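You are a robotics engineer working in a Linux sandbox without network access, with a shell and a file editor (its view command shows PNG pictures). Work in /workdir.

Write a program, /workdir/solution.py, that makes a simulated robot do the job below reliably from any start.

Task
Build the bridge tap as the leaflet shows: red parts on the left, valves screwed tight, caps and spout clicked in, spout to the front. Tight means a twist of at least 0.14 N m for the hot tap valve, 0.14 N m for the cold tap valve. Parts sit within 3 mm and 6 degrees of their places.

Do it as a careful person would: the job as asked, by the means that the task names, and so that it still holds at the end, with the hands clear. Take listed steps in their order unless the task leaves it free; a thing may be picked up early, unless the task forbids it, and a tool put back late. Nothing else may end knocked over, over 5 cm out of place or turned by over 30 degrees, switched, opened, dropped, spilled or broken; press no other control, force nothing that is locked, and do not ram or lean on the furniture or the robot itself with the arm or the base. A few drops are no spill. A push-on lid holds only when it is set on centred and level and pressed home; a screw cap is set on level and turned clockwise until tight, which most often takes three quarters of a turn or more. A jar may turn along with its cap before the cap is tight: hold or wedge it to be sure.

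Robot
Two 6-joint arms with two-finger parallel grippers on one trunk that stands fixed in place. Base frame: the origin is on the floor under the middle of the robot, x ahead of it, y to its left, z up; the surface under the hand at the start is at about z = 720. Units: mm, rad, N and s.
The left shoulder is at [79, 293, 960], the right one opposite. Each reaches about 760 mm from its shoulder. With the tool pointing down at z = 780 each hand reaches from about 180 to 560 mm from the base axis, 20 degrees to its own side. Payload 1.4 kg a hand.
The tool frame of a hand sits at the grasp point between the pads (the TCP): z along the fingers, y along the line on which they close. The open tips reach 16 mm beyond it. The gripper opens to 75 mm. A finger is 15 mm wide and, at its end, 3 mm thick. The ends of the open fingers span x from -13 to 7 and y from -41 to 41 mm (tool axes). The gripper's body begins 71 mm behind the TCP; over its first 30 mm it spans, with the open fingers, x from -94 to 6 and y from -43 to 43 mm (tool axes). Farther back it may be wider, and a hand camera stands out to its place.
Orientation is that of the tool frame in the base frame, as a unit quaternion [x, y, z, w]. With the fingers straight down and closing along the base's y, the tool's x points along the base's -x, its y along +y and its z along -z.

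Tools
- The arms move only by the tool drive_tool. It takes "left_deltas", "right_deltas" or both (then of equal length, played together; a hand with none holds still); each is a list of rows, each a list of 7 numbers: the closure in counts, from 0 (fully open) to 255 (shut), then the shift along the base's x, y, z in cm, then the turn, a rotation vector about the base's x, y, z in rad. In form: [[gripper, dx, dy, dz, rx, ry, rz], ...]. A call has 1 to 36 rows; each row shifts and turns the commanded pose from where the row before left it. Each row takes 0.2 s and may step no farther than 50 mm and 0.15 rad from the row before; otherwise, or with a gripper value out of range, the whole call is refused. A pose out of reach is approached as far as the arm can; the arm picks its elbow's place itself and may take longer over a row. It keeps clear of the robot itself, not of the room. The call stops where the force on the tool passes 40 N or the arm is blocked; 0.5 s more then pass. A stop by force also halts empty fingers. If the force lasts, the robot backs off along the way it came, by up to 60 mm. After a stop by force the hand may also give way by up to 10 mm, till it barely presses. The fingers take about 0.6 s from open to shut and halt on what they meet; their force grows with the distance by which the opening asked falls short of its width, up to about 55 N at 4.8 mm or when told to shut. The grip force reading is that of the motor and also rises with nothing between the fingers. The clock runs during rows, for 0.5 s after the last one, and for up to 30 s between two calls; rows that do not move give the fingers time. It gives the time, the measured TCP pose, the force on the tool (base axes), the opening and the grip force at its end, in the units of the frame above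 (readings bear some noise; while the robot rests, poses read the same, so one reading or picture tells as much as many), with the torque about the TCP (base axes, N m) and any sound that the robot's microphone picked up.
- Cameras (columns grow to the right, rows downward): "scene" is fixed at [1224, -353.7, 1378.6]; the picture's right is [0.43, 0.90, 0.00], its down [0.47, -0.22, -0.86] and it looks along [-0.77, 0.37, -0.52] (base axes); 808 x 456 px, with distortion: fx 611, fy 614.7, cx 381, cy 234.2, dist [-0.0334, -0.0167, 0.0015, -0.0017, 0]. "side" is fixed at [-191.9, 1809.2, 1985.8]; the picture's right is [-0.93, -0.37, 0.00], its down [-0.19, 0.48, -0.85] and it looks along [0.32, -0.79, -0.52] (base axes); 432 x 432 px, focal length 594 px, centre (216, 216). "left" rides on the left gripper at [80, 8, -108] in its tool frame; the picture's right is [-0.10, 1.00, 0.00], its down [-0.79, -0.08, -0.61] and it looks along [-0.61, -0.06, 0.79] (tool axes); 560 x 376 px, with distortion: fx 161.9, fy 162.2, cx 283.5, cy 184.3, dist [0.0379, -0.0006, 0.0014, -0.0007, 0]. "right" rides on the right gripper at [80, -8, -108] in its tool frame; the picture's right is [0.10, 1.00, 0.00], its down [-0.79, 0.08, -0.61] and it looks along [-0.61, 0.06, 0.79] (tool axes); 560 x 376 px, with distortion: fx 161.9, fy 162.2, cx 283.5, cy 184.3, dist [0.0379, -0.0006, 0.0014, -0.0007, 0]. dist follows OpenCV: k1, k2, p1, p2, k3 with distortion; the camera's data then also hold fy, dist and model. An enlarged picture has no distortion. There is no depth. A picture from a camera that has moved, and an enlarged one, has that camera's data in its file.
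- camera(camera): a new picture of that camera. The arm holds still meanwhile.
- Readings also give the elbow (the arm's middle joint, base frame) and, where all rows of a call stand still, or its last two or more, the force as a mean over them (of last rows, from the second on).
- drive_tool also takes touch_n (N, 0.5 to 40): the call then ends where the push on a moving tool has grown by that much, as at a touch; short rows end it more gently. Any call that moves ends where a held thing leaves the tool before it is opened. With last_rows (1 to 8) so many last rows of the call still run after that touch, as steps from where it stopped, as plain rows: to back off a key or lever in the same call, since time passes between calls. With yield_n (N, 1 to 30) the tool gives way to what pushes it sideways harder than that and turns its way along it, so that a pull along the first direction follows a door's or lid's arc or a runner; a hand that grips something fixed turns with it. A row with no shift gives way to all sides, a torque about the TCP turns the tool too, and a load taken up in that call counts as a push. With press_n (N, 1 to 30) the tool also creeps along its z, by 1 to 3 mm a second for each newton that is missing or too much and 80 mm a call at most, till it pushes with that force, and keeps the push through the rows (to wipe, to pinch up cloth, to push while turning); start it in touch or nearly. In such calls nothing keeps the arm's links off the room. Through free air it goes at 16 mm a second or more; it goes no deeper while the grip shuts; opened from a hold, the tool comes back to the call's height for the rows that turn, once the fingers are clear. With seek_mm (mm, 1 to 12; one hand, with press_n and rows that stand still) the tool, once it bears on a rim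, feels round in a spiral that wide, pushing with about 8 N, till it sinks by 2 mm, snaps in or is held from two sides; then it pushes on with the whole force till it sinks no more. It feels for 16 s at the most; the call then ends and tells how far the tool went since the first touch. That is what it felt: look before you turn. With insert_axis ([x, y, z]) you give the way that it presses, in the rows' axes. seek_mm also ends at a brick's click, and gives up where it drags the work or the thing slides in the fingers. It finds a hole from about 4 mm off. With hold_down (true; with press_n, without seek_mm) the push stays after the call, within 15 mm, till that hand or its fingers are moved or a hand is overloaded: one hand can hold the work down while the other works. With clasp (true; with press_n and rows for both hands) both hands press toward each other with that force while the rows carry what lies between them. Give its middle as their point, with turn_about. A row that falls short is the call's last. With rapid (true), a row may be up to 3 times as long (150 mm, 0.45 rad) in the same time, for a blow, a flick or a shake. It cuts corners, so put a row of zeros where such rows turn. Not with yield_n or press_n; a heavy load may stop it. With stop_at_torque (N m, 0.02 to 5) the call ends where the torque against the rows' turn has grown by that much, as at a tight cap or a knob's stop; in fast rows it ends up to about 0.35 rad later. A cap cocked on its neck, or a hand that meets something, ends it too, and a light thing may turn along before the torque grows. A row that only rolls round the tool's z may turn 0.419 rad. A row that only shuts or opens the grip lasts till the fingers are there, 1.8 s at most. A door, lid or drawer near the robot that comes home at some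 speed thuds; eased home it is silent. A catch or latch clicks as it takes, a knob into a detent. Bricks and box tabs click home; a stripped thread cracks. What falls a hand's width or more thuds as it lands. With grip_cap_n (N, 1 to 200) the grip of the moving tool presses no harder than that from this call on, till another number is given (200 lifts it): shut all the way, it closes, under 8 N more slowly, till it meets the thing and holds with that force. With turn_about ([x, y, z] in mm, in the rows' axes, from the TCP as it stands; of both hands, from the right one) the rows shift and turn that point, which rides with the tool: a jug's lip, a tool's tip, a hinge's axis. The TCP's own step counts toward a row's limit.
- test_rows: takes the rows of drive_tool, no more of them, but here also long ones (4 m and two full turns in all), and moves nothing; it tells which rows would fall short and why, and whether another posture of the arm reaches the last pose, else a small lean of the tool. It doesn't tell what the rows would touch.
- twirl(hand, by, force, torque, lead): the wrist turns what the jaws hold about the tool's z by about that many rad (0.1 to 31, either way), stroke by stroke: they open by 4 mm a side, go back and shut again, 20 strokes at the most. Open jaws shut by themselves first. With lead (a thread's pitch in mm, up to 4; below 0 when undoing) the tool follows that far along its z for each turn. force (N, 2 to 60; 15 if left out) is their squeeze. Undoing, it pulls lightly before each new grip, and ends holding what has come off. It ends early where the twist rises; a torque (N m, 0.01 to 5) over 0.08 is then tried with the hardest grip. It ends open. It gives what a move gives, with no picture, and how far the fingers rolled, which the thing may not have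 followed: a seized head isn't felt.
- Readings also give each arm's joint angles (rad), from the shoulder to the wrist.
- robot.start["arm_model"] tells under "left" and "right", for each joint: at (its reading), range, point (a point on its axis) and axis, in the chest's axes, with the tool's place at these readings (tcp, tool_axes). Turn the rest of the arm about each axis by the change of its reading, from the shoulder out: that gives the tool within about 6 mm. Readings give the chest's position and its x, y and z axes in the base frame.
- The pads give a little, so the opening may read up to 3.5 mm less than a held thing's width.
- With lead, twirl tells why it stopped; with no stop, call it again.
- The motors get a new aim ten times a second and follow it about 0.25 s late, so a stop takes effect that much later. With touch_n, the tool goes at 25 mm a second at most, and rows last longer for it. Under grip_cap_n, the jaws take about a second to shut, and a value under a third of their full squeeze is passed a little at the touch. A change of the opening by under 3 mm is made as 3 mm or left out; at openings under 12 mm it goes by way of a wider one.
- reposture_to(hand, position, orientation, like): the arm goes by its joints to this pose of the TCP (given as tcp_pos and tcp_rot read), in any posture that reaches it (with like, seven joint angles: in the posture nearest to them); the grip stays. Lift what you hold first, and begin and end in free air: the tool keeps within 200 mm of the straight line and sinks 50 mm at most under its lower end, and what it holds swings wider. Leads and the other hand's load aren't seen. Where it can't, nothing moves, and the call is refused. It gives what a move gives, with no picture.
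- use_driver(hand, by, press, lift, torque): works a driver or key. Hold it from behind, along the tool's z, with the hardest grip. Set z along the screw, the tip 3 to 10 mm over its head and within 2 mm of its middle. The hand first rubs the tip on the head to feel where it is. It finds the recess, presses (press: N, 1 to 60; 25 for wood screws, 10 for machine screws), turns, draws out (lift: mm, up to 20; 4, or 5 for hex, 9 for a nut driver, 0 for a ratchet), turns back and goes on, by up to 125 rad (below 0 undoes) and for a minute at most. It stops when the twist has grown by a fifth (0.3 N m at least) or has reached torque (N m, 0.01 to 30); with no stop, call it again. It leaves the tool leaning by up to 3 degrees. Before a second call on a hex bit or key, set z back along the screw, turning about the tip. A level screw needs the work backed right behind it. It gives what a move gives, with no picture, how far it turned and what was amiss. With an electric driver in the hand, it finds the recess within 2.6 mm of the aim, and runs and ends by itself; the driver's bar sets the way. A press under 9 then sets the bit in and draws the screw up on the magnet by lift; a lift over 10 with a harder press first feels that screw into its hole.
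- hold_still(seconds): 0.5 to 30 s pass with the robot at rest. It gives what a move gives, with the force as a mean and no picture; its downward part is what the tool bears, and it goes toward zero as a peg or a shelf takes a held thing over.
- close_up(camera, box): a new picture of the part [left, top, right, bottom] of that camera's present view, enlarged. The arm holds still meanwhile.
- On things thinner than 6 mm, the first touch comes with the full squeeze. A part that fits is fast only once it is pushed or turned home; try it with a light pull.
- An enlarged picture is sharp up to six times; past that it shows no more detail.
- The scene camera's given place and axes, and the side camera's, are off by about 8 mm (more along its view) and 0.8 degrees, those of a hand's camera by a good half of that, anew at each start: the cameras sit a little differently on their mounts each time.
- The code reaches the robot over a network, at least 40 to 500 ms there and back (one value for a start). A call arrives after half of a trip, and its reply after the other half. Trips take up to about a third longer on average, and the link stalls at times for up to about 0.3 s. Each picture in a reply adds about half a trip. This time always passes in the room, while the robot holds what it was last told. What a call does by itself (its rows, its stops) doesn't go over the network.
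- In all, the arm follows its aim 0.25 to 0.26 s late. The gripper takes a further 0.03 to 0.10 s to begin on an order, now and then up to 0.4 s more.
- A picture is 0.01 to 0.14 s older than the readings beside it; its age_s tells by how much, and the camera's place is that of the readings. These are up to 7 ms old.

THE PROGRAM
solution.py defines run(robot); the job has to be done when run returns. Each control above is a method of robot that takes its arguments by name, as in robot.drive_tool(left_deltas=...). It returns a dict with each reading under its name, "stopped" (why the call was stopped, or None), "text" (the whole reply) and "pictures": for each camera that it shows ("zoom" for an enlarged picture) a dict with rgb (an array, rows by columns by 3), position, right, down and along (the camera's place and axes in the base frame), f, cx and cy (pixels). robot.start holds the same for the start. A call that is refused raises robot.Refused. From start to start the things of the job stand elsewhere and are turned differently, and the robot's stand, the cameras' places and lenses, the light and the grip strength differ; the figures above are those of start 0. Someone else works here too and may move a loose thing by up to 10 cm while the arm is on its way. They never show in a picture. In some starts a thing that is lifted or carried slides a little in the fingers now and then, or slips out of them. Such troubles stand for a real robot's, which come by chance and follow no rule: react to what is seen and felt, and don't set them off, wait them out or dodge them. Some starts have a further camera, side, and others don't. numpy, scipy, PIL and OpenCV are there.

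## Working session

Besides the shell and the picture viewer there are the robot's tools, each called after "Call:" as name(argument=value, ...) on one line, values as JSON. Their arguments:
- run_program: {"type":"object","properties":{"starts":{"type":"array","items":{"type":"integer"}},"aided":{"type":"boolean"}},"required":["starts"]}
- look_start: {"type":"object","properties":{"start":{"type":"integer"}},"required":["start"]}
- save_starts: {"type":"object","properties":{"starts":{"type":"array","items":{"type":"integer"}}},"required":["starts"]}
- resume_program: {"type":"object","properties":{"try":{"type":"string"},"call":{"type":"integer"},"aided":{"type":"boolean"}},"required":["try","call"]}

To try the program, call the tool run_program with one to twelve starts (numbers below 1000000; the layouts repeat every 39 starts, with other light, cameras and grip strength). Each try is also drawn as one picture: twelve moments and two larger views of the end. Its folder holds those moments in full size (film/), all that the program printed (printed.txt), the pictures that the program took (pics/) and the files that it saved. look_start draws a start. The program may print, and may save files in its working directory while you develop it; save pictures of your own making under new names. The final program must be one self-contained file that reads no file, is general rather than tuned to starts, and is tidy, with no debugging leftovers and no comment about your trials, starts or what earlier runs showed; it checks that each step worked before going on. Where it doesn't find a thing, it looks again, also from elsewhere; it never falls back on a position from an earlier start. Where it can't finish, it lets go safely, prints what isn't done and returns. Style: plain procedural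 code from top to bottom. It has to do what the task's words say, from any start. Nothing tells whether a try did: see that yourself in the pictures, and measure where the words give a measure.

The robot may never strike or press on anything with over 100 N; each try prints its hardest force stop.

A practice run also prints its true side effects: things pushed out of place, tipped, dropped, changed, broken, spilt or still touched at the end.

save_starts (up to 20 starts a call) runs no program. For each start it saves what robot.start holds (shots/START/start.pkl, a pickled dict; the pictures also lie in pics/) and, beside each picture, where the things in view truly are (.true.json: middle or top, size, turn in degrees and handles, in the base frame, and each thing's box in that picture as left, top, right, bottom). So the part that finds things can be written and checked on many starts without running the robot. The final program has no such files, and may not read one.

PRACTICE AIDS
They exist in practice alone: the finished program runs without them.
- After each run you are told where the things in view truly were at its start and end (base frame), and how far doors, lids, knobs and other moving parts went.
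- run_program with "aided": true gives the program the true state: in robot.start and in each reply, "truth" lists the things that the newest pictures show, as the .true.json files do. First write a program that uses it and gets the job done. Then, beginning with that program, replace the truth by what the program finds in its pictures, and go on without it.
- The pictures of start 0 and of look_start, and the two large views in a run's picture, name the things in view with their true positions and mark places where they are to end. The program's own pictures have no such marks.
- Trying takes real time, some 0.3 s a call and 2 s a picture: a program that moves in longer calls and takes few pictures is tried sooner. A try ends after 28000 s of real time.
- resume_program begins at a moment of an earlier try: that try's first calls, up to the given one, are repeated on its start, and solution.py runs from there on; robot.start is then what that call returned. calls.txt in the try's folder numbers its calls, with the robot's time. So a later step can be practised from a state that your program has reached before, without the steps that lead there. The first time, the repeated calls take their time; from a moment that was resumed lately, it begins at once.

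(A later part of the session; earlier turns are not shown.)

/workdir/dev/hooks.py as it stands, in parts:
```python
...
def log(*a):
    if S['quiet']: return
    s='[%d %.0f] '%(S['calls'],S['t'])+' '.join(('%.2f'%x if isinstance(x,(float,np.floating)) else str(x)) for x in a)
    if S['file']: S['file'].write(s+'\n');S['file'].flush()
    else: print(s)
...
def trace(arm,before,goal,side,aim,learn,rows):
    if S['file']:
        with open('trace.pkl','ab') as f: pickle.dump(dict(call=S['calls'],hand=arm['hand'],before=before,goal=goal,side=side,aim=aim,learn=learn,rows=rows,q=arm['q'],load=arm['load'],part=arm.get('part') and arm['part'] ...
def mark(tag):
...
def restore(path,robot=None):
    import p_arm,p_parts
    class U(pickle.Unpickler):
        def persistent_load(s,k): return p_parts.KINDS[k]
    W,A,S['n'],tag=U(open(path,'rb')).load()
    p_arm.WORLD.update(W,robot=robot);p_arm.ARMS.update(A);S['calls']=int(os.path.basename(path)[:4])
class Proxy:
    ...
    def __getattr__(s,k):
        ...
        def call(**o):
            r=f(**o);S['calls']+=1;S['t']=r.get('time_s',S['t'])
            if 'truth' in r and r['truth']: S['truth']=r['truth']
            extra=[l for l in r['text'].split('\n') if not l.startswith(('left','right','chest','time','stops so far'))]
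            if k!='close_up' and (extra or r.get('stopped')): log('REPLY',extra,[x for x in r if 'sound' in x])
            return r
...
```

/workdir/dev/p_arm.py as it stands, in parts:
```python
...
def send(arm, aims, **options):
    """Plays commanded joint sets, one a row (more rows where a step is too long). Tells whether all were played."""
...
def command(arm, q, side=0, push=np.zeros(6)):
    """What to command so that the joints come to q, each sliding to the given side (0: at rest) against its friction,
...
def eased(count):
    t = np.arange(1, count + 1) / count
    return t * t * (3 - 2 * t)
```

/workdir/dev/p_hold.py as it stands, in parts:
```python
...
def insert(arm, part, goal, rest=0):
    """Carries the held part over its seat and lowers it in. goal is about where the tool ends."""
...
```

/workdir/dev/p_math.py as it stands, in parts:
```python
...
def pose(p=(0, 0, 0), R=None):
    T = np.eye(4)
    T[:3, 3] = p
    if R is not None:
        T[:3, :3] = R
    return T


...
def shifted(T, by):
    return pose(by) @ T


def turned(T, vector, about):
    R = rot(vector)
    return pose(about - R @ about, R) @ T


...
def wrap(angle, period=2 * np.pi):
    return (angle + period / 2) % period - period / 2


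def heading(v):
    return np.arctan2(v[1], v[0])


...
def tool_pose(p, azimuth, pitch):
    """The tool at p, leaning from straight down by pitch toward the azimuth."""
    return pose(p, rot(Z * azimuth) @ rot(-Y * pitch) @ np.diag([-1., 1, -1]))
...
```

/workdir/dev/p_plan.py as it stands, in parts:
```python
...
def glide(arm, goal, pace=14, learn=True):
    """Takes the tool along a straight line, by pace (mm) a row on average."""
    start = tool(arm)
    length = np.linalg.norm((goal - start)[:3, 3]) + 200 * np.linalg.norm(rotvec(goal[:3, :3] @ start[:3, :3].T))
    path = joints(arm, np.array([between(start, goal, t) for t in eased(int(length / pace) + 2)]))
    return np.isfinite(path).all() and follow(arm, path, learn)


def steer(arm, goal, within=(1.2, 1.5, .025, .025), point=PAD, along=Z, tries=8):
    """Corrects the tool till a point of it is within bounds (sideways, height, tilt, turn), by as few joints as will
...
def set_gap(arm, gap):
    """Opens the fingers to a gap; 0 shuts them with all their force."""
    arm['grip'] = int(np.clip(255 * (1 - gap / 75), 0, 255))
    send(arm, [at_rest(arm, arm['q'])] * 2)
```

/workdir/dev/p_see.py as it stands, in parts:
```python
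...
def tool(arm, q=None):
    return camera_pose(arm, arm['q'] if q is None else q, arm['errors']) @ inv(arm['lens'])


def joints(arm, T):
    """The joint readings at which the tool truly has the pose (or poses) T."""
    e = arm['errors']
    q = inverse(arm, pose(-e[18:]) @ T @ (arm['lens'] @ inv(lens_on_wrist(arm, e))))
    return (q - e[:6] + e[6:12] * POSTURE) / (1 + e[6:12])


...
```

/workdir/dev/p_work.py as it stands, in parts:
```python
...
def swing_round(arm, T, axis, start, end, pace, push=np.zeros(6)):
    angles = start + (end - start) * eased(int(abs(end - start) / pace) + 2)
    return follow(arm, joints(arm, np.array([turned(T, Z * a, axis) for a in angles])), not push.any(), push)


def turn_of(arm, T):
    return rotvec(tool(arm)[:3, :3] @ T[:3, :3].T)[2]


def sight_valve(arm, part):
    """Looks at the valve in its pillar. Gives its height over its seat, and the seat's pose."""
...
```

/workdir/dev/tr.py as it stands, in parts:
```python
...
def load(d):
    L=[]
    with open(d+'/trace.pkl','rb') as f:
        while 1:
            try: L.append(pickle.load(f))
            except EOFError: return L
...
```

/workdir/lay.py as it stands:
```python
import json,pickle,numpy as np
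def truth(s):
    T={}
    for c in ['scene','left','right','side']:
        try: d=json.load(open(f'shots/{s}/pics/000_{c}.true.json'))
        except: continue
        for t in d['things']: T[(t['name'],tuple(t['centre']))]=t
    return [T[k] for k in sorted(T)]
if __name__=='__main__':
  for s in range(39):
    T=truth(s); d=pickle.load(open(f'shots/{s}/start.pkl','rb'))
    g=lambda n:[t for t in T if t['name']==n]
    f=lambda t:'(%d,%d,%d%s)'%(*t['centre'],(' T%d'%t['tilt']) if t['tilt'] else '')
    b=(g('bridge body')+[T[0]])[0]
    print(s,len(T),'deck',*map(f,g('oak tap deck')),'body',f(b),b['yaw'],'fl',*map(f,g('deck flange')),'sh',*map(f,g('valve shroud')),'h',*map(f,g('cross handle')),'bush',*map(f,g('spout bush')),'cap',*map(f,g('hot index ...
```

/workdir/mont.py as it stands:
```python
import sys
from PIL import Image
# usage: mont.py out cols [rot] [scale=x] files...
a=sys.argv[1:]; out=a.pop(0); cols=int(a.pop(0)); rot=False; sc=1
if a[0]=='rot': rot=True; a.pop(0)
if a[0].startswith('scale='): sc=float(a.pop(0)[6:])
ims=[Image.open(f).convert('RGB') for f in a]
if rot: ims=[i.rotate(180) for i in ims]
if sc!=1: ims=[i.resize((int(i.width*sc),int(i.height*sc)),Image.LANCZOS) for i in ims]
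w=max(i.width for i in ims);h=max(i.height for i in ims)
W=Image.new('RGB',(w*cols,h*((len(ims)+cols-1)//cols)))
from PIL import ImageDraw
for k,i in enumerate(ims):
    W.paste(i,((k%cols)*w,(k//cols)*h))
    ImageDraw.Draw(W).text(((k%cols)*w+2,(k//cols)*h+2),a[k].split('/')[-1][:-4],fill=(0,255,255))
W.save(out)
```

View /workdir/start0/pics/000_scene.png

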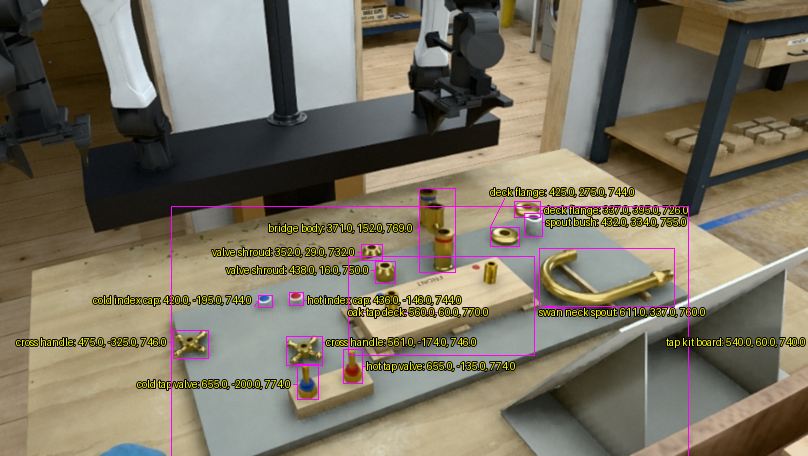

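```bash
cd /workdir; python3 lay.py | cut -c1-230; grep -v "^.*#" runs/024*/log.txt | head -70
```

```text
0 15 deck (560,60,770) body (371,152,769 T6) 160.0 fl (337,395,726) (425,275,744) sh (352,29,732) (438,16,750) h (475,-325,746) (561,-174,746) bush (432,334,755) cap (436,-146,744) (420,-195,744) True
1 15 deck (560,60,770) body (330,5,769 T6) 179.0 fl (323,248,726) (363,374,738 T29) sh (335,-83,732) (507,-203,750) h (334,113,728) (453,-297,746) bush (419,229,755) cap (400,-151,744) (420,-195,744) True
2 15 deck (560,110,770) body (337,229,759) 80.0 fl (392,444,744) (443,227,744) sh (349,41,732) (351,-22,732) h (454,-260,746) (541,-88,746) bush (339,378,737) cap (420,-85,744) (435,-159,744) True
3 15 deck (560,10,770) body (452,-29,777) -88.0 fl (341,222,726) (437,407,744) sh (342,-139,732) (574,-197,750) h (329,51,728) (395,-310,746) bush (322,131,737) cap (420,-185,744) (431,-229,744) True
4 15 deck (560,10,770) body (428,-25,777) -114.0 fl (332,313,726) (481,218,744) sh (575,-255,750) (575,-185,750) h (342,-200,728) (496,-333,746) bush (353,148,737) cap (420,-185,744) (419,-259,744) True
5 15 deck (560,110,770) body (327,55,769 T6) -6.0 fl (320,236,726) (457,482,744) sh (465,-55,750) (473,-116,750) h (333,-54,728) (484,-272,746) bush (325,324,737) cap (420,-85,744) (420,-145,744) True
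6 15 deck (610,10,770) body (374,-28,769 T6) -18.0 fl (400,137,735 T21) (451,402,744) sh (377,-140,732) (386,-238,732) h (545,-290,746) (645,-192,746) bush (436,267,755) cap (477,-165,744) (470,-245,744) True
7 15 deck (560,-90,770) body (336,-106,769 T6) 150.0 fl (352,14,735 T22) (443,301,744) sh (349,-214,732) (597,-313,750) h (492,-458,746) (519,-275,746) bush (482,158,755) cap (420,-285,744) (424,-359,744) True
8 15 deck (560,10,770) body (373,-60,769 T6) -1.0 fl (431,342,744) (432,131,744) sh (318,-208,732 T180) (355,-1,732) h (368,-129,743 T41) (439,-362,746) bush (321,129,737) cap (433,-197,744) (422,-261,744) True
9 15 deck (560,10,770) body (438,-38,777) -71.0 fl (325,5,726) (403,369,744) sh (340,-248,732) (529,-265,750) h (430,-325,746) (495,-195,746) bush (383,215,755) cap (420,-185,744) (420,-245,744) True
10 15 deck (560,10,770) body (350,75,769 T6) 180.0 fl (353,364,735 T22) (435,252,744) sh (321,-258,732) (611,-162,750) h (393,-82,746) (458,-315,746) bush (362,213,737) cap (420,-185,744) (432,-229,744) True
11 15 deck (560,110,770) body (318,41,769 T6) 135.0 fl (402,427,744) (458,67,744) sh (325,-147,732) (603,-140,750) h (456,-218,746) (495,-95,746) bush (410,262,755) cap (401,-91,744) (420,-145,744) True
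12 15 deck (560,10,770) body (428,10,777) -90.0 fl (348,162,735 T20) (407,340,744) sh (328,-57,732) (603,-217,750) h (357,-133,736 T24) (431,-313,746) bush (356,274,737) cap (420,-185,744) (429,-230,744) True
13 15 deck (610,60,770) body (386,84,759) 92.0 fl (401,423,735 T21) (485,212,744) sh (490,-46,750) (633,-192,750) h (374,-162,728) (461,-301,746) bush (384,240,737) cap (470,-135,744) (453,-178,744) True
14 15 deck (560,110,770) body (428,110,777) -90.0 fl (414,495,744) (415,273,744) sh (495,-157,750) (592,-163,750) h (355,-119,735 T32) (427,-269,746) bush (264,122,734 T83) cap (437,-71,744) (420,-145,744) True
15 15 deck (560,-40,770) body (428,-40,777) -90.0 fl (348,290,726) (459,234,744) sh (328,-16,732) (491,-252,750) h (324,-135,728) (432,-388,746) bush (463,161,755) cap (420,-235,744) (420,-295,744) True
16 15 deck (560,-90,770) body (428,-90,777) -90.0 fl (337,86,726) (439,240,744) sh (313,-371,732 T180) (511,-318,750) h (357,-182,735 T33) (498,-460,746) bush (327,6,737) cap (402,-274,744) (420,-345,744) True
17 15 deck (560,60,770) body (377,152,769 T6) 10.0 fl (354,370,736 T22) (382,260,744) sh (353,51,732) (547,-150,750) h (335,-157,728) (463,-262,746) bush (438,346,755) cap (420,-135,744) (420,-195,744) True
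18 15 deck (660,-40,770) body (446,-8,769 T6) -113.0 fl (422,184,726) (516,338,744) sh (513,-165,750) (572,-306,750) h (453,-251,735 T21) (510,-389,746) bush (496,186,755) cap (520,-235,744) (520,-295,744) True
19 15 deck (610,60,770) body (393,-60,759) -81.0 fl (435,397,744) (489,225,744) sh (487,-76,750) (621,-141,750) h (492,-279,746) (539,-164,746) bush (400,193,737) cap (470,-135,744) (470,-195,744) True
20 15 deck (560,60,770) body (428,60,777) -90.0 fl (364,364,738 T30) (389,290,744) sh (327,125,732 T180) (359,29,741 T37) h (409,-266,746) (486,-132,746) bush (361,227,737) cap (420,-135,744) (420,-195,744) True
21 15 deck (610,-90,770) body (374,-6,769 T6) -167.0 fl (409,106,737 T25) (493,253,744) sh (439,-202,750) (625,-355,750) h (523,-447,746) (545,-295,746) bush (506,83,755) cap (451,-282,744) (470,-345,744) True
22 15 deck (560,60,770) body (327,-5,769 T6) -41.0 fl (385,427,744) (386,274,744) sh (354,-212,740 T30) (575,-135,750) h (492,-255,746) (504,-136,746) bush (447,125,755) cap (420,-135,744) (420,-195,744) True
23 15 deck (560,-40,770) body (345,-113,769 T6) -168.0 fl (339,274,726) (403,-9,744) sh (511,-251,750) (596,-287,750) h (323,-290,728) (472,-351,746) bush (433,177,755) cap (420,-235,744) (402,-290,744) True
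24 15 deck (560,60,770) body (428,60,777) -90.0 fl (360,405,737 T27) (423,299,744) sh (521,-144,750) (606,-180,750) h (349,-87,734 T28) (493,-319,746) bush (296,118,737 T180) cap (438,-126,744) (420,-195,744) True
25 15 deck (560,110,770) body (365,54,769 T6) 114.0 fl (347,260,726) (454,418,744) sh (314,-174,732 T180) (610,-81,750) h (456,-250,746) (495,-95,746) bush (473,112,755) cap (420,-85,744) (420,-145,744) True
26 15 deck (660,10,770) body (389,9,738 T90) -72.0 fl (425,266,726) (557,321,744) sh (426,-142,732) (454,-222,732) h (523,-359,746) (546,-86,746) bush (493,171,755) cap (520,-185,744) (520,-245,744) True
27 15 deck (560,-90,770) body (285,-124,738 T90) 77.0 fl (334,244,726) (438,-152,744) sh (479,-325,750) (541,-361,750) h (352,-350,734 T30) (437,-469,746) bush (461,0,755) cap (420,-285,744) (420,-345,744) True
28 15 deck (560,-40,770) body (346,80,769 T6) -173.0 fl (360,280,737 T26) (472,201,744) sh (331,-150,732) (526,-315,750) h (425,-391,746) (447,-146,746) bush (345,-60,737) cap (420,-235,744) (420,-295,744) True
29 15 deck (610,10,770) body (404,43,769 T6) -149.0 fl (470,388,744) (507,291,744) sh (402,-165,732) (641,-254,750) h (538,-317,746) (545,-195,746) bush (399,284,737) cap (470,-185,744) (470,-245,744) True
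30 15 deck (610,10,770) body (413,12,769 T6) -118.0 fl (435,347,744) (488,251,744) sh (407,-254,740 T35) (627,-272,750) h (536,-188,746) (541,-328,746) bush (375,197,737) cap (457,-186,744) (470,-245,744) True
31 15 deck (560,-40,770) body (293,46,738 T90) -116.0 fl (335,187,726) (354,296,736 T23) sh (492,-221,750) (540,-306,750) h (341,-189,728) (483,-393,746) bush (461,58,755) cap (437,-232,744) (446,-305,744) True
32 13 deck body (306,149,738 T90) -69.0 fl (487,18,744) (499,452,744) sh (531,-192,750) (631,-127,750) h (387,-5,728) (521,-275,746) bush (507,113,755) cap (475,-154,744) (470,-195,744) True
33 15 deck (560,60,770) body (343,34,769 T6) 5.0 fl (429,211,744) (434,430,744) sh (352,-132,732) (611,-183,750) h (441,-65,746) (460,-293,746) bush (360,218,737) cap (420,-135,744) (434,-179,744) True
34 15 deck (560,10,770) body (344,44,769 T6) 42.0 fl (369,349,741 T38) (370,234,742 T40) sh (341,-89,732) (575,-255,750) h (331,-219,728) (406,-326,746) bush (462,-90,755) cap (420,-185,744) (420,-245,744) True
35 15 deck (610,-40,770) body (417,24,769 T6) -150.0 fl (378,210,726) (496,314,744) sh (398,-130,732) (399,-228,732) h (495,-400,746) (630,-309,746) bush (446,134,755) cap (470,-235,744) (487,-313,744) True
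36 15 deck (560,10,770) body (295,84,738 T90) -87.0 fl (327,292,726) (421,355,744) sh (515,-214,750) (575,-185,750) h (342,-231,728) (458,-336,746) bush (405,281,755) cap (420,-185,744) (420,-245,744) True
37 15 deck (610,-90,770) body (388,-21,769 T6) 139.0 fl (440,120,744) (452,236,744) sh (394,-226,732) (405,-335,740 T32) h (514,-450,746) (631,-352,746) bush (505,146,755) cap (470,-285,744) (486,-326,744) True
38 15 deck (560,-90,770) body (348,-144,769 T6) -14.0 fl (428,290,744) (489,180,744) sh (482,-372,750) (572,-346,750) h (327,-254,728) (398,-412,746) bush (354,88,737) cap (430,-274,744) (420,-345,744) True
[221 0] range [ 80. -60.]
[232 424] REPLY ['stopped in row 2 (right hand): the force on the tool passed its limit at 40 N (the readings are from after the stop); the commanded pose is now the measured one'] []
[234 427] steer 8 [-14.56  -2.42  -7.37  -0.86   4.39  -0.3 ]
[237 437] stroke 0 gap 7.70 turned -140.34 of -140.00 off [ 2.85  4.99 -2.48] [-4.1  -1.6   0.4   0.17 -0.13  0.05]
[239 438] MARK stroke cpu 1
[244 449] steer 3 [-0.15  0.23 -0.43 -0.56  0.46  0.25]
[247 459] stroke 1 gap 7.90 turned -140.11 of -140.00 off [-4.82 -0.22 -1.01] [2.2  1.4  1.3  0.3  0.06 0.05]
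[249 460] MARK stroke cpu 1
[259 478] steer 8 [-1.28  1.16 -1.08 -0.29  0.73  0.34]
[262 488] stroke 2 gap 7.90 turned -140.28 of -140.00 off [-3.59 -0.87 -0.28] [-1.2  -0.5   0.4   0.26  0.01 -0.01]
[264 489] MARK stroke cpu 2
[274 508] steer 8 [-0.78 -0.1   0.62 -0.25  0.57  0.51]
[277 518] stroke 3 gap 7.90 turned -140.14 of -140.00 off [-5.31 -1.6  -0.11] [ 1.4   0.3  -0.4   0.15  0.06  0.01]
[279 518] MARK stroke cpu 2
[282 527] steer 1 [ 0.45  0.61 -0.78  0.09  0.36  0.21]
[285 537] stroke 4 gap 7.70 turned -140.33 of -140.00 off [-2.81 -1.42 -0.66] [ 7.    4.4   3.7   0.14  0.04 -0.04]
[287 538] MARK stroke cpu 3
[297 558] steer 8 [-17.47  -7.78  -0.38  -2.06   3.13  -0.25]
[300 568] stroke 5 gap 7.00 turned -140.49 of -140.00 off [ 12.62  16.05 -17.41] [-2.2  -0.9  -7.    0.08 -0.24  0.02]
[302 569] MARK stroke cpu 3
[307 581] steer 3 [ 0.49  0.09 -0.33 -0.07 -0.09  0.01]
[310 591] stroke 6 gap 7.70 turned -140.22 of -140.00 off [-3.66 -1.9  -1.27] [ 1.5   0.4   0.1   0.2  -0.01  0.04]
[312 592] MARK stroke cpu 3
[318 604] steer 4 [-0.26  0.41 -0.48 -0.38 -0.01 -0.07]
[321 614] stroke 7 gap 7.70 turned -139.57 of -140.00 off [-2.59 -2.12 -1.27] [2.5  0.5  2.3  0.2  0.02 0.1 ]
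[323 615] MARK stroke cpu 4
[329 628] steer 4 [-0.53 -0.49 -0.07 -0.09  0.62  0.29]
[332 638] stroke 8 gap 7.70 turned -139.91 of -140.00 off [-1.5  -5.31  0.25] [6.   2.1  4.2  0.15 0.04 0.06]
[334 639] MARK stroke cpu 4
[342 654] steer 6 [-0.01 -0.05  0.46 -0.57  0.19  0.24]
[345 664] stroke 9 gap 7.70 turned -140.03 of -140.00 off [-1.27 -5.02 -0.07] [7.4  4.5  4.8  0.05 0.07 0.06]
[347 665] MARK stroke cpu 4
[357 683] steer 8 [-0.86  0.08 -0.45  0.    0.62  0.41]
[360 693] stroke 10 gap 7.70 turned -139.89 of -140.00 off [-0.75 -5.14 -0.17] [ 8.3   3.4   2.8   0.   -0.03  0.04]
[362 694] MARK stroke cpu 5
[372 712] steer 8 [-1.86 -0.82 -2.87  0.07  1.14  0.43]
[375 722] stroke 11 gap 7.70 turned -139.53 of -140.00 off [-0.35 -1.74  0.81] [ 2.5   1.5   0.5   0.   -0.07  0.11]
[377 724] MARK stroke cpu 5
[383 736] steer 4 [ 0.88 -0.15  0.55 -0.09  0.18  0.25]
[386 746] stroke 12 gap 7.70 turned -139.93 of -140.00 off [-1.55 -5.93 -0.03] [ 3.3   0.9  -0.3   0.1  -0.07  0.09]
[388 747] MARK stroke cpu 6
[391 756] steer 1 [0.22 0.58 0.88 0.07 0.57 0.23]
[394 766] stroke 13 gap 7.70 turned -139.68 of -140.00 off [-2.49 -2.94 -0.22] [ 5.7   3.2   4.7  -0.04  0.03  0.06]
[396 767] MARK stroke cpu 6
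[406 786] steer 8 [ 1.73  0.24  0.7  -0.18  0.02  0.37]
[409 796] stroke 14 gap 7.70 turned -140.03 of -140.00 off [-0.66 -6.07  0.52] [ 6.8   2.9   4.    0.08 -0.01  0.08]
[411 797] MARK stroke cpu 6
[415 807] steer 2 [ 0.85 -0.19 -0.3  -0.22  0.24  0.27]
[418 817] stroke 15 gap 7.70 turned -139.95 of -140.00 off [-0.68 -4.71  0.29] [-0.4  -0.8   0.7   0.07 -0.1   0.05]
[420 818] MARK stroke cpu 7
```

```bash
cd /workdir/dev; cat > /tmp/a.py <<'E'
import pickle,glob,numpy as np,sys
sys.path.insert(0,'/workdir/dev')
np.set_printoptions(precision=3,suppress=True,linewidth=200)
f=open(glob.glob('/workdir/runs/024*/trace.pkl')[0],'rb')
while 1:
    try: t=pickle.load(f)
    except EOFError: break
    if 222<t['call']<236 or 286<t['call']<302 or 250<t['call']<260: print(t['call'],t['rows'],'from',t['before'],'want',(t['goal']-t['before'])*1000,'miss',(t['q']-t['goal'])*1000, t['force'][:3])
E
python3 /tmp/a.py; ls /workdir/runs/024*/; cat /workdir/runs/024*/printed.txt | tail -30
```

```text
224 15 from [ 0.354  0.655 -0.268 -0.972 -0.078 -0.094] want [-108.835  346.081 -654.97   712.645  561.004 1464.372] miss [ -1.738  27.063 -24.426  16.486   5.778   4.596] [10.5  0.9  2.6]
226 2 from [ 0.244  1.028 -0.947 -0.242  0.489  1.375] want [  8.78  -15.527   0.    -21.296  -6.104 -24.161] miss [ -3.3   -13.512 -26.797   3.908   4.024   3.233] [-5.3 -1.1 -1.7]
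227 2 from [ 0.249  0.999 -0.974 -0.26   0.487  1.354] want [ 0.    27.762  0.    16.218  4.685  4.729] miss [ -1.125  -0.568 -34.821  14.144   2.5     2.378] [-4.1 -1.2 -1.2]
228 1 from [ 0.248  1.026 -1.009 -0.229  0.494  1.361] want [ 0.    18.721  0.    10.035  0.83   6.715] miss [  0.402  -6.588 -31.064 -15.247   1.282   0.319] [-9.2 -2.4 -2.4]
229 2 from [ 0.248  1.039 -1.04  -0.235  0.496  1.368] want [ 0.    21.56   0.    36.682 -2.152  5.562] miss [ -0.935  22.603 -25.773 -24.916   1.852   1.134] [7.8 1.5 1.7]
230 3 from [ 0.248  1.083 -1.066 -0.223  0.496  1.375] want [ 0.    -8.827  0.    41.556  0.8    4.439] miss [  0.1    -0.526 -50.532 -71.095  13.263 -12.345] [-6.6  0.2 -0.3]
231 6 from [ 0.248  1.073 -1.116 -0.252  0.51   1.367] want [  0.     22.243   0.    105.928 -13.149  18.302] miss [   7.456   -5.241   20.637 -163.73    37.375   -8.35 ] [-31.3  -3.7  -9.3]
233 8 from [ 0.255  1.09  -1.096 -0.31   0.534  1.377] want [  0.     -8.618   0.    149.701 -58.274  -7.362] miss [   2.611   63.211   14.649 -109.149   69.111    4.27 ] [4.3 1.2 0.7]
234 6 from [ 0.258  1.145 -1.081 -0.27   0.545  1.374] want [ -6.21  -64.451   0.    102.34  -58.511   6.502] miss [ -0.48  -30.996  11.727 -78.201  -2.449   0.654] [-10.5  -2.2  -0.9]
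252 2 from [ 0.246  1.003 -0.934 -0.252  0.482  1.368] want [  6.476   8.217   0.    -25.017  -0.451 -20.002] miss [-2.238 -2.877 -6.959  6.826 -1.5    1.033] [ 3.1 -0.8  0.8]
253 1 from [ 0.251  1.008 -0.941 -0.271  0.48   1.349] want [ 0.     6.985  0.    -1.849  7.297  0.276] miss [  0.255 -13.073   8.935  -8.899  -3.599  -2.125] [-7.4 -1.7 -2.2]
254 1 from [ 0.251  1.002 -0.932 -0.281  0.484  1.347] want [ 0.     8.454  0.     2.307  2.838 -0.587] miss [ -0.429  17.849 -17.535  17.129  -1.681   0.502] [7.9 0.7 0.9]
255 1 from [ 0.25   1.029 -0.95  -0.262  0.485  1.347] want [ 0.    -8.836  0.    -4.358  2.993  3.73 ] miss [  0.445   4.379   8.307 -12.573  -1.058  -1.741] [ 2.1  1.5 -0.4]
256 1 from [ 0.251  1.024 -0.941 -0.279  0.487  1.349] want [ 0.    -8.656  0.     6.443 -0.202 -0.489] miss [-0.652 -4.433 18.714 -3.088 -0.074  0.441] [ 0.1  0.6 -1. ]
257 1 from [ 0.25   1.011 -0.923 -0.276  0.487  1.349] want [  0.     -4.983   0.    -10.255   1.712  -3.702] miss [-1.648  6.486 -2.195  0.621  5.675  1.796] [5.7 1.  1. ]
258 1 from [ 0.249  1.012 -0.925 -0.285  0.494  1.347] want [  4.28   -6.018   0.      0.01  -12.835  -5.5  ] miss [-2.279 -1.638 -8.874 -2.361 -1.428  0.397] [-2.8  0.5 -1.6]
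259 1 from [ 0.251  1.005 -0.934 -0.288  0.48   1.342] want [0.    6.685 0.    9.463 7.63  4.404] miss [-1.677 -2.257 -4.752 -0.419 -3.875  0.602] [2.6 1.  1.3]
288 26 from [ 0.431  1.028 -1.017 -0.271 -0.504 -1.204] want [-185.474  -27.21    94.411   11.585  987.102 2574.298] miss [  1.418 -13.798  -3.57   -0.102  -2.792  -3.5  ] [-10.   -1.1  -3.1]
290 2 from [ 0.247  0.987 -0.927 -0.259  0.48   1.367] want [  6.1    25.607   0.    -21.757   1.414 -13.136] miss [-0.634 -2.468 -7.062  2.569 -1.907 -2.806] [-6.6 -0.6 -1.3]
291 1 from [ 0.252  1.011 -0.934 -0.278  0.48   1.351] want [0.    6.142 0.    1.406 3.445 1.438] miss [-1.59  25.02  -5.668  7.529 -1.326  1.747] [7.7 1.6 1.4]
292 2 from [ 0.251  1.042 -0.939 -0.269  0.482  1.354] want [  0.    -21.785   0.     -2.325   5.734   2.443] miss [  0.004  -3.513 -17.161   0.013   1.214   1.437] [-5.7 -1.6 -1.6]
293 1 from [ 0.251  1.016 -0.956 -0.272  0.489  1.358] want [ 0.    12.178  0.    12.071 -1.063  2.906] miss [  0.493   4.231 -20.71   10.793  -0.74    5.928] [-6.  -1.1 -1.1]
294 1 from [ 0.251  1.033 -0.977 -0.249  0.487  1.367] want [ 0.     6.252  0.     3.799 -0.432 -0.983] miss [ -0.395  -3.949 -38.279  13.582   0.286   1.102] [-7.  -1.3 -0.8]
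295 2 from [ 0.251  1.035 -1.015 -0.231  0.487  1.367] want [ 0.    23.151  0.    13.653  1.031  7.284] miss [  0.111  31.251 -58.268 -16.367   2.974   2.844] [ 0.   1.2 -0.2]
296 3 from [ 0.251  1.09  -1.074 -0.234  0.491  1.377] want [ 0.     0.     0.    54.032 -2.305  8.149] miss [ -0.038   9.383 -26.014 -64.777  -1.579 -11.382] [ 1.9  0.3 -0.6]
297 5 from [ 0.251  1.099 -1.1   -0.245  0.487  1.374] want [ 0.     0.     0.    82.292  1.001 11.232] miss [  1.706  17.571 -19.289 -85.205  23.867 -13.061] [4.6 2.2 0. ]
300 36 from [ 0.25   1.092 -1.11  -0.313  0.527  1.288] want [  172.275  -140.025   261.884    35.181 -1146.488 -2513.112] miss [  3.77   28.003   6.958 -80.318  48.628 -23.071] [-2.2 -0.9 -7. ]
calls.txt
film
film.png
log.txt
m
pics
printed.txt
solution.py
trace.pkl
v
```

```bash
cd /workdir; grep "#" runs/024*/log.txt | cut -c1-100 | awk 'NR%2==1'; cat > solution.py <<'E'
import sys; sys.path.insert(0,'/workdir/dev')
from stub import *
def run(robot):
    robot=hooks.Proxy(robot)
    hooks.restore('/workdir/runs/024_start15/m/0349.pkl' if False else sorted(__import__('glob').glob('/workdir/runs/024*/m/0347.pkl'))[0],robot)
    part=WORLD['parts'][4];arm=ARMS['right']
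    h,S=sight_valve(arm,part);axis=S[:3,3]
    T=turned(tool(arm),Z*np.radians(60),axis)
    T=tool_pose(axis+33*Z,heading(T[:3,2]),np.radians(37))@pose(-PAD)
    glide(arm,turned(T,Z*np.radians(-40),axis));at=np.radians(-40)
    first,last=np.radians([45,-35])
    for k,(shut,limit) in enumerate([(0,.1),(1,.1),(1,.15),(1,.2),(1,.3),(1,None),(0,None),(1,None)]):
        swing_round(arm,T,axis,at,first,.1)
        h,S=sight_valve(arm,part)
        goal=turned(shifted(T,(S[:3,3]-axis)),Z*first,S[:3,3])
        steer(arm,goal,(2,2.5,.03,.05),tries=3)
        if shut: set_gap(arm,0)
        U=tool(arm)
        path=joints(arm,np.array([turned(U,Z*a,S[:3,3]) for a in (last-first)*eased(24)]))
        side,lastq,aims=np.zeros(6),arm['q'],[]
        for q in path:
            side=np.clip(side+(q-lastq)/.0012,-1,1);aims.append(command(arm,q,side));lastq=q
        done=send(arm,aims+aims[-1:]*2,**({'stop_at_torque':limit} if limit else {}))
        log('stroke',k,shut,limit,done,'gap',arm['gap'],'turned',np.degrees(turn_of(arm,U)),'lag',(path[-1]-arm['q'])*1000,arm['force'],WORLD['reply']['right_gripper_force'])
        at=first+turn_of(arm,U)
        set_gap(arm,24)
        mark('stroke')
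    sight_valve(arm,part)
E
ls -d runs/024*; ls runs/024*/m
```

```text
[223 408] #46 valve 0.64 0.55 h 5.95 yaw 44.0
[239 438] #48 valve 0.67 0.51 h 4.37 yaw 20.8
[249 460] #50 valve 0.70 0.55 h 3.83 yaw 1.6
[264 489] #52 valve 0.68 0.51 h 3.00 yaw 42.6
[279 518] #54 valve 0.69 0.51 h 2.21 yaw 24.2
[287 538] #56 valve 0.69 0.54 h 1.62 yaw 5.4
[302 569] #58 valve 0.65 0.49 h 0.96 yaw 52.2
[312 592] #60 valve 0.67 0.50 h 0.35 yaw 32.4
[323 615] #62 valve 0.67 0.51 h -0.18 yaw 55.7
[334 639] #64 valve 0.68 0.52 h -0.27 yaw 55.5
[347 665] #66 valve 0.67 0.50 h -0.22 yaw 53.1
[362 694] #68 valve 0.68 0.50 h -0.19 yaw 53.2
[377 724] #70 valve 0.70 0.50 h -0.20 yaw 53.3
[388 747] #72 valve 0.68 0.50 h -0.20 yaw 52.6
[396 767] #74 valve 0.70 0.51 h -0.14 yaw 52.8
[411 797] #76 valve 0.67 0.51 h -0.13 yaw 52.7
[420 818] #78 valve 0.68 0.49 h -0.23 yaw 52.8
runs/024_start15
0239.pkl
0249.pkl
0264.pkl
0279.pkl
0287.pkl
0302.pkl
0312.pkl
0323.pkl
0334.pkl
0347.pkl
0362.pkl
0377.pkl
0388.pkl
0396.pkl
0411.pkl
0420.pkl
```

```bash
cd /workdir; head -3 runs/024_start15/calls.txt; sed -n 344,350p runs/024_start15/calls.txt | cut -c1-150; tail -2 runs/024_start15/calls.txt | cut -c1-150
```

```text
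1 4.5 s drive_tool
2 8.8 s drive_tool
3 8.9 s close_up
344 659.8 s drive_tool
345 664.1 s drive_tool
346 665.1 s drive_tool
347 665.1 s close_up
348 671.8 s drive_tool
349 671.9 s close_up
350 673.6 s drive_tool
419 817.7 s drive_tool
420 817.7 s close_up
```

Call:
resume_program(try="024_start15", call=347, aided=true)

```text
start 15: the program ran to its end; ended at 785 s after 52 calls; force stops 1, the hardest at 40 N; side effects: none; picture: runs/025_start15/film.png
truly, at the start (base frame, mm): deck flange middle [459.0, 234.0, 744.0], turned -166.0 degrees; deck flange middle [348.0, 290.0, 726.0], turned -139.0 degrees; bridge body middle [428.0, -40.0, 777.0], turned -90.0 degrees; valve shroud middle [328.0, -16.0, 732.0], turned 90.0 degrees; cross handle middle [324.0, -135.0, 728.0], turned 96.0 degrees; valve shroud middle [491.0, -252.0, 750.0], turned 1.0 degrees; cross handle middle [432.0, -388.0, 746.0], turned -78.0 degrees; spout bush middle [463.0, 161.0, 755.0], turned 77.0 degrees; hot tap valve middle [655.0, -235.0, 774.0], turned -90.0 degrees; hot index cap middle [420.0, -235.0, 744.0], turned -90.0 degrees; cold tap valve middle [655.0, -300.0, 774.0], turned -90.0 degrees; cold index cap middle [420.0, -295.0, 744.0], turned -90.0 degrees; swan neck spout middle [611.0, 237.0, 760.0], turned 110.0 degrees; oak tap deck middle [560.0, -40.0, 770.0], turned -90.0 degrees; tap kit board middle [540.0, -40.0, 740.0], turned -90.0 degrees
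truly, at the end (base frame, mm): deck flange middle [560.0, -130.0, 774.0], turned 165.0 degrees; deck flange middle [560.0, 51.0, 774.0], turned -164.0 degrees; bridge body middle [561.0, -39.0, 819.0], turned -90.0 degrees; valve shroud middle [328.0, -16.0, 732.0], turned 90.0 degrees; cross handle middle [324.0, -135.0, 728.0], turned 96.0 degrees; valve shroud middle [491.0, -252.0, 750.0], turned 1.0 degrees; cross handle middle [432.0, -388.0, 746.0], turned -78.0 degrees; spout bush middle [422.0, 110.0, 755.0], turned 78.0 degrees; hot tap valve middle [561.0, 51.0, 870.0], turned -58.0 degrees; hot index cap middle [420.0, -235.0, 744.0], turned -90.0 degrees; cold tap valve middle [560.0, -129.0, 864.0], turned -36.0 degrees; cold index cap middle [420.0, -295.0, 744.0], turned -90.0 degrees; swan neck spout middle [611.0, 237.0, 760.0], turned 112.0 degrees; oak tap deck middle [561.0, -40.0, 770.0], turned -90.0 degrees; tap kit board middle [540.0, -40.0, 740.0], turned -90.0 degrees; bridge tap leaflet middle [852.0, 150.0, 853.0], turned -86.0 degrees
```

```bash
cd /workdir; cut -c1-260 runs/025_start15/log.txt
```

```text
[348 0] #67 valve 0.66 0.50 h -0.13 yaw 53.4
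[351 672] #68 valve 0.55 0.56 h 0.06 yaw 53.1
[353 675] steer 2 [ 0.02  0.25 -0.77 -0.16  0.62  0.31]
[354 683] stroke 0 0 0.10 True gap 23.80 turned -79.95 lag [-4.75  1.26 -4.    5.17  1.64  3.91] [-5.   -4.1  -0.1   0.02 -0.02  0.04] 0.10
[355 684] MARK stroke cpu 1
[357 689] #69 valve 0.55 0.54 h 0.10 yaw 53.0
[359 692] steer 2 [-0.09 -0.   -0.4  -0.25  0.61  0.26]
[361 696] REPLY ['stopped in row 7 (right hand): the torque grew by the amount asked; the commanded pose is now the measured one'] []
[362 697] stroke 1 1 0.10 False gap 7.90 turned -11.91 lag [  175.05   120.67  -221.69   249.13  -780.7  -1159.04] [ 0.6  -0.3   0.2   0.06  0.08 -0.03] 56.20
[363 698] MARK stroke cpu 1
[365 700] #70 valve 0.55 0.54 h 0.09 yaw 52.9
[366 702] steer 1 [-0.04 -0.37 -0.12 -0.15  0.69  0.14]
[368 711] stroke 2 1 0.15 True gap 7.70 turned -79.42 lag [  3.56   6.83 -16.13   8.65  -9.58 -12.04] [-6.4  -5.8  -0.2   0.33  0.04  0.22] 55.90
[369 712] MARK stroke cpu 2
[371 717] #71 valve 0.54 0.55 h 0.19 yaw 52.4
[372 718] steer 1 [ 0.26 -0.2  -0.32 -0.12  0.61  0.18]
[374 727] stroke 3 1 0.20 True gap 7.70 turned -79.70 lag [  3.02   3.77  -5.92  -4.87 -12.03  -3.93] [-7.4  -5.2  -0.3   0.35 -0.03  0.26] 55.90
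[375 728] MARK stroke cpu 2
[377 732] #72 valve 0.53 0.57 h 0.19 yaw 52.7
[378 734] steer 1 [ 0.03  0.12 -0.31 -0.18  0.72  0.18]
[380 743] stroke 4 1 0.30 True gap 7.70 turned -79.68 lag [  3.93   2.77  -4.69  -5.08 -13.72  -4.42] [-7.   -5.4   0.2   0.36 -0.07  0.25] 56.20
[381 744] MARK stroke cpu 2
[383 748] #73 valve 0.55 0.57 h 0.20 yaw 52.7
[384 750] steer 1 [0.42 0.11 0.28 0.09 0.55 0.2 ]
[386 757] stroke 5 1 None True gap 7.90 turned -79.51 lag [  0.96   4.21  -2.26 -19.58 -17.51  -2.72] [-7.1  -5.2   0.4   0.39  0.    0.21] 56.10
[387 758] MARK stroke cpu 2
[389 762] #74 valve 0.55 0.55 h 0.20 yaw 51.8
[390 764] steer 1 [ 0.57  0.18  0.75 -0.03  0.18  0.17]
[391 770] stroke 6 0 None True gap 24.00 turned -79.57 lag [-0.87 -3.29 -1.34  7.93 -8.14 -3.96] [-5.8  -3.9  -0.8   0.07 -0.03  0.06] 0.00
[392 771] MARK stroke cpu 2
[394 775] #75 valve 0.55 0.57 h 0.23 yaw 51.8
[395 777] steer 1 [ 0.44 -0.16  0.65  0.01  0.12  0.12]
[397 784] stroke 7 1 None True gap 7.70 turned -79.46 lag [  3.53   2.94  -4.02  -8.64 -11.47  -9.88] [-6.3  -4.7   0.2   0.29 -0.01  0.22] 56.30
[398 784] MARK stroke cpu 3
[399 784] #76 valve 0.63 0.50 h -0.16 yaw 52.0
```

```bash
cd /workdir; cat > solution.py <<'E'
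import sys; sys.path.insert(0,'/workdir/dev')
from stub import *
def run(robot):
    robot=hooks.Proxy(robot)
    hooks.restore('/workdir/runs/024_start15/m/0347.pkl',robot)
    part=WORLD['parts'][4];arm=ARMS['right']
    h,S=sight_valve(arm,part);axis=S[:3,3]
    T=turned(tool(arm),Z*np.radians(60),axis);az=heading(T[:3,2])
    T=tool_pose(axis+33*Z,az,np.radians(37))@pose(-PAD)
    glide(arm,T);set_gap(arm,42)
    for k,limit in enumerate([.1,.15,.2,.3,.45,.7,1.]):
        h,S=sight_valve(arm,part)
        a=az+wrap(heading(part['T'][:3,0])-az,np.pi/3)
        goal=tool_pose(S[:3,3]+12.5*Z,a,np.radians(37))@pose(-PAD)
        if k==0: glide(arm,shifted(goal,8*Z));glide(arm,goal,4)
        steer(arm,goal,(1.5,1.5,.03,.03),tries=5)
        set_gap(arm,0);sight_valve(arm,part)
        U=tool(arm)
        path=joints(arm,np.array([turned(U,Z*a,S[:3,3]) for a in -np.arange(1,31)*.012]))
        side,lastq,aims=np.zeros(6),arm['q'],[]
        for q in path:
            side=np.clip(side+(q-lastq)/.0012,-1,1);aims.append(command(arm,q,side));lastq=q
        done=send(arm,aims,stop_at_torque=limit)
        log('stroke',k,limit,done,'gap',arm['gap'],'turned',np.degrees(turn_of(arm,U)),arm['force'],WORLD['reply']['right_gripper_force'])
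        set_gap(arm,42)
    sight_valve(arm,part)
E
sed -i "s/if k!='close_up' and (extra or r.get('stopped')): log('REPLY',extra,/if k!='close_up' and (extra or r.get('stopped')): log('REPLY',extra,[r[h+x] for h in('left','right') for x in('_contact_force','_torque')] if r.get('stopped') else '',/" dev/hooks.py
```

```text
(no output)
```

Call:
resume_program(try="024_start15", call=347, aided=true)

```text
start 15: the program ran to its end; ended at 760 s after 55 calls; force stops 0; side effects: none; picture: runs/026_start15/film.png
truly, at the start (base frame, mm): deck flange middle [459.0, 234.0, 744.0], turned -166.0 degrees; deck flange middle [348.0, 290.0, 726.0], turned -139.0 degrees; bridge body middle [428.0, -40.0, 777.0], turned -90.0 degrees; valve shroud middle [328.0, -16.0, 732.0], turned 90.0 degrees; cross handle middle [324.0, -135.0, 728.0], turned 96.0 degrees; valve shroud middle [491.0, -252.0, 750.0], turned 1.0 degrees; cross handle middle [432.0, -388.0, 746.0], turned -78.0 degrees; spout bush middle [463.0, 161.0, 755.0], turned 77.0 degrees; hot tap valve middle [655.0, -235.0, 774.0], turned -90.0 degrees; hot index cap middle [420.0, -235.0, 744.0], turned -90.0 degrees; cold tap valve middle [655.0, -300.0, 774.0], turned -90.0 degrees; cold index cap middle [420.0, -295.0, 744.0], turned -90.0 degrees; swan neck spout middle [611.0, 237.0, 760.0], turned 110.0 degrees; oak tap deck middle [560.0, -40.0, 770.0], turned -90.0 degrees; tap kit board middle [540.0, -40.0, 740.0], turned -90.0 degrees
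truly, at the end (base frame, mm): deck flange middle [560.0, -130.0, 774.0], turned 166.0 degrees; deck flange middle [560.0, 51.0, 774.0], turned -164.0 degrees; bridge body middle [561.0, -39.0, 819.0], turned -90.0 degrees; valve shroud middle [328.0, -16.0, 732.0], turned 90.0 degrees; cross handle middle [324.0, -135.0, 728.0], turned 96.0 degrees; valve shroud middle [491.0, -252.0, 750.0], turned 1.0 degrees; cross handle middle [432.0, -388.0, 746.0], turned -78.0 degrees; spout bush middle [422.0, 110.0, 755.0], turned 78.0 degrees; hot tap valve middle [561.0, 51.0, 870.0], turned -58.0 degrees; hot index cap middle [420.0, -235.0, 744.0], turned -90.0 degrees; cold tap valve middle [560.0, -129.0, 864.0], turned -45.0 degrees; cold index cap middle [420.0, -295.0, 744.0], turned -90.0 degrees; swan neck spout middle [611.0, 237.0, 760.0], turned 112.0 degrees; oak tap deck middle [561.0, -40.0, 770.0], turned -90.0 degrees; tap kit board middle [540.0, -40.0, 740.0], turned -90.0 degrees; bridge tap leaflet middle [852.0, 150.0, 853.0], turned -86.0 degrees
```

```bash
cd /workdir; cut -c1-300 runs/026_start15/log.txt
```

```text
[348 0] #67 valve 0.66 0.50 h -0.18 yaw 53.5
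[351 671] #68 valve 0.66 0.50 h 0.10 yaw 53.1
[354 677] steer 1 [ 0.21  0.37 -0.28 -0.19 -0.21  0.  ]
[356 678] #69 valve 0.62 0.44 h 0.13 yaw 53.1
[357 680] REPLY ['stopped in row 3 (right hand): the torque grew by the amount asked; the commanded pose is now the measured one'] [[0.8, 0.4, -0.2], [0.0, -0.01, -0.01], [-0.7, 0.5, 0.1], [0.14, 0.02, 0.1]] []
[358 681] stroke 0 0.10 False gap 25.90 turned -0.32 [0.   0.5  0.6  0.09 0.03 0.05] 55.90
[360 682] #70 valve 0.61 0.45 h 0.19 yaw 53.0
[360 682] steer 0 [-0.57 -0.04 -0.41 -0.12 -0.22  0.07]
[362 683] #71 valve 0.60 0.44 h 0.18 yaw 52.9
[363 685] REPLY ['stopped in row 4 (right hand): the torque grew by the amount asked; the commanded pose is now the measured one'] [[-0.1, 0.5, 0.1], [0.0, 0.03, 0.0], [0.7, 0.1, -0.1], [0.05, 0.01, 0.03]] []
[364 685] stroke 1 0.15 False gap 25.90 turned -0.77 [0.   0.3  0.4  0.07 0.05 0.04] 56.10
[366 687] #72 valve 0.60 0.46 h 0.17 yaw 52.1
[366 687] steer 0 [-0.56 -0.05 -0.41 -0.03 -0.14  0.05]
[368 688] #73 valve 0.59 0.45 h 0.17 yaw 52.2
[369 690] REPLY ['stopped in row 5 (right hand): the torque grew by the amount asked; the commanded pose is now the measured one'] [[-0.1, -0.2, 0.9], [0.02, 0.01, 0.01], [0.6, 0.9, -0.2], [0.14, -0.07, 0.11]] []
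[370 691] stroke 2 0.20 False gap 25.90 turned -1.94 [ 0.5   0.5  -0.5   0.14 -0.04  0.04] 56.40
[372 692] #74 valve 0.61 0.45 h 0.16 yaw 50.5
[372 692] steer 0 [-0.63 -0.05 -0.38  0.05 -0.16  0.19]
[374 694] #75 valve 0.61 0.45 h 0.13 yaw 50.5
[375 704] stroke 3 0.30 True gap 25.20 turned -20.32 [-5.9  -5.2   0.1   0.04 -0.01  0.06] 56.30
[377 705] #76 valve 0.57 0.45 h 0.08 yaw 42.9
[382 715] steer 5 [-0.2  -0.34  0.56  0.58 -0.49  0.38]
[384 716] #77 valve 0.58 0.47 h 0.10 yaw 42.4
[385 723] stroke 4 0.45 True gap 23.80 turned -21.28 [-6.9  -4.2  -0.4   0.14 -0.01 -0.19] 56.00
[387 724] #78 valve 0.62 0.45 h 0.09 yaw 43.3
[389 732] steer 2 [ 0.37 -0.71  0.9   0.56 -0.93  0.53]
[391 733] #79 valve 0.59 0.45 h 0.18 yaw 42.6
[392 740] stroke 5 0.70 True gap 22.60 turned -21.16 [-6.1  -5.    0.1   0.13 -0.05 -0.04] 56.30
[394 741] #80 valve 0.62 0.46 h 0.19 yaw 49.8
[397 751] steer 3 [ 0.28 -0.63  0.09  0.1  -0.61  0.18]
[399 752] #81 valve 0.62 0.44 h 0.19 yaw 49.3
[400 759] stroke 6 1.00 True gap 25.00 turned -20.57 [-6.4  -4.6   0.4   0.08 -0.02  0.03] 55.90
[402 760] #82 valve 0.58 0.45 h 0.12 yaw 42.9
```

```bash
cd /workdir; python3 mont.py /tmp/m.png 3 runs/026_start15/v/0{68,69,75,76,79,82}.jpg
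```

```text
(no output)
```

View /tmp/m.png

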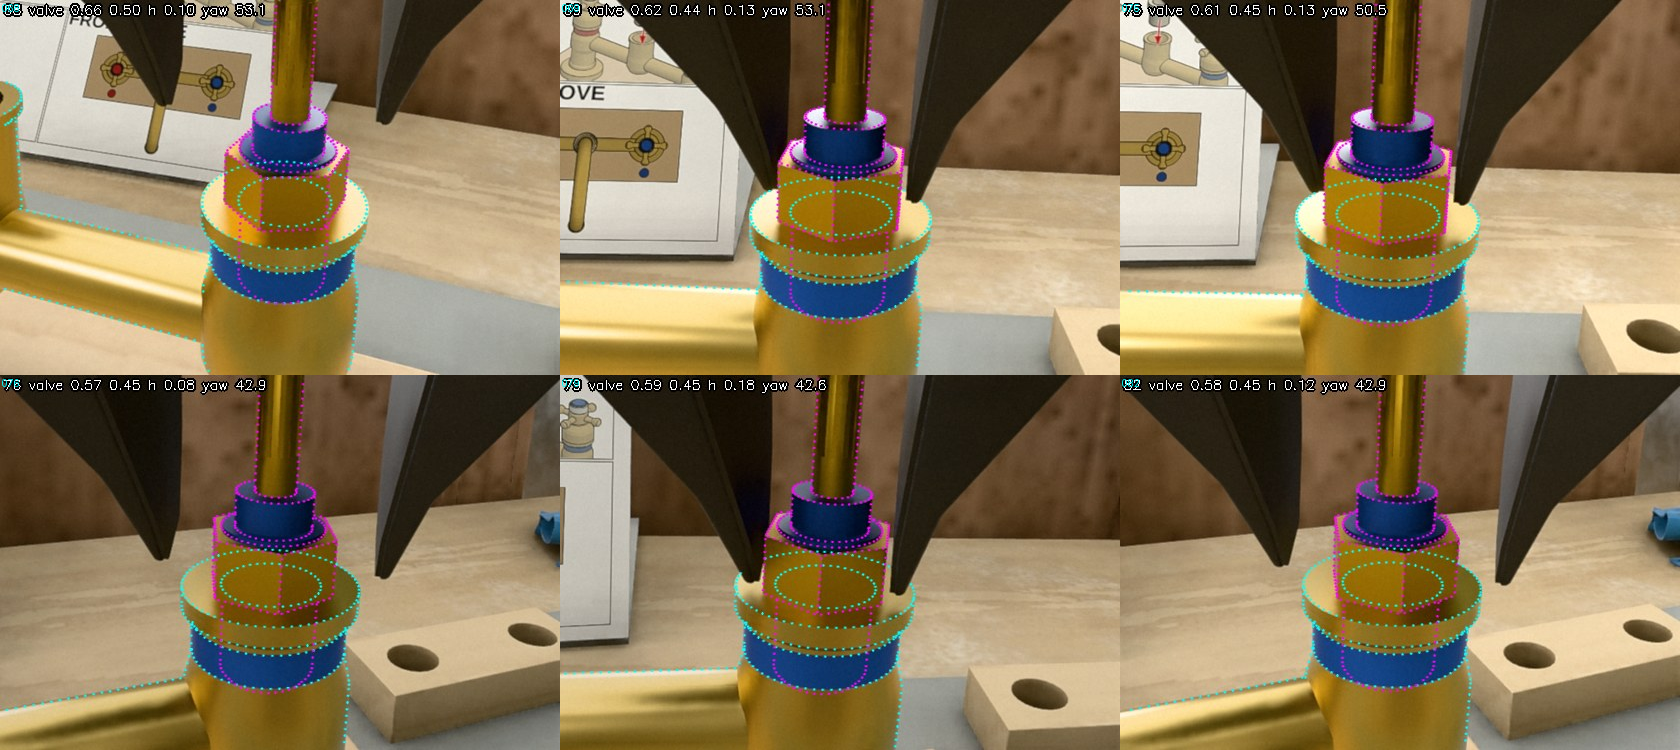

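```bash
cd /workdir; sed -i 's/a=az+wrap(heading(part\[.T.\]\[:3,0\])-az,np.pi\/3)/a=az+wrap(heading(part["T"][:3,0])+np.pi\/6-az,np.pi\/3)/; s/\[.1,.15,.2,.3,.45,.7,1.\]/[.2,.25,.3,.4,.5,.7,1.]/; s/^        if k==0: glide(arm,shifted(goal,8\*Z));glide(arm,goal,4)/        glide(arm,shifted(goal,8*Z));glide(arm,goal,4)/' solution.py; grep -n "wrap\|enumerate\|glide" solution.py
```

```text
10:    glide(arm,T);set_gap(arm,42)
11:    for k,limit in enumerate([.2,.25,.3,.4,.5,.7,1.]):
13:        a=az+wrap(heading(part["T"][:3,0])+np.pi/6-az,np.pi/3)
15:        glide(arm,shifted(goal,8*Z));glide(arm,goal,4)
```

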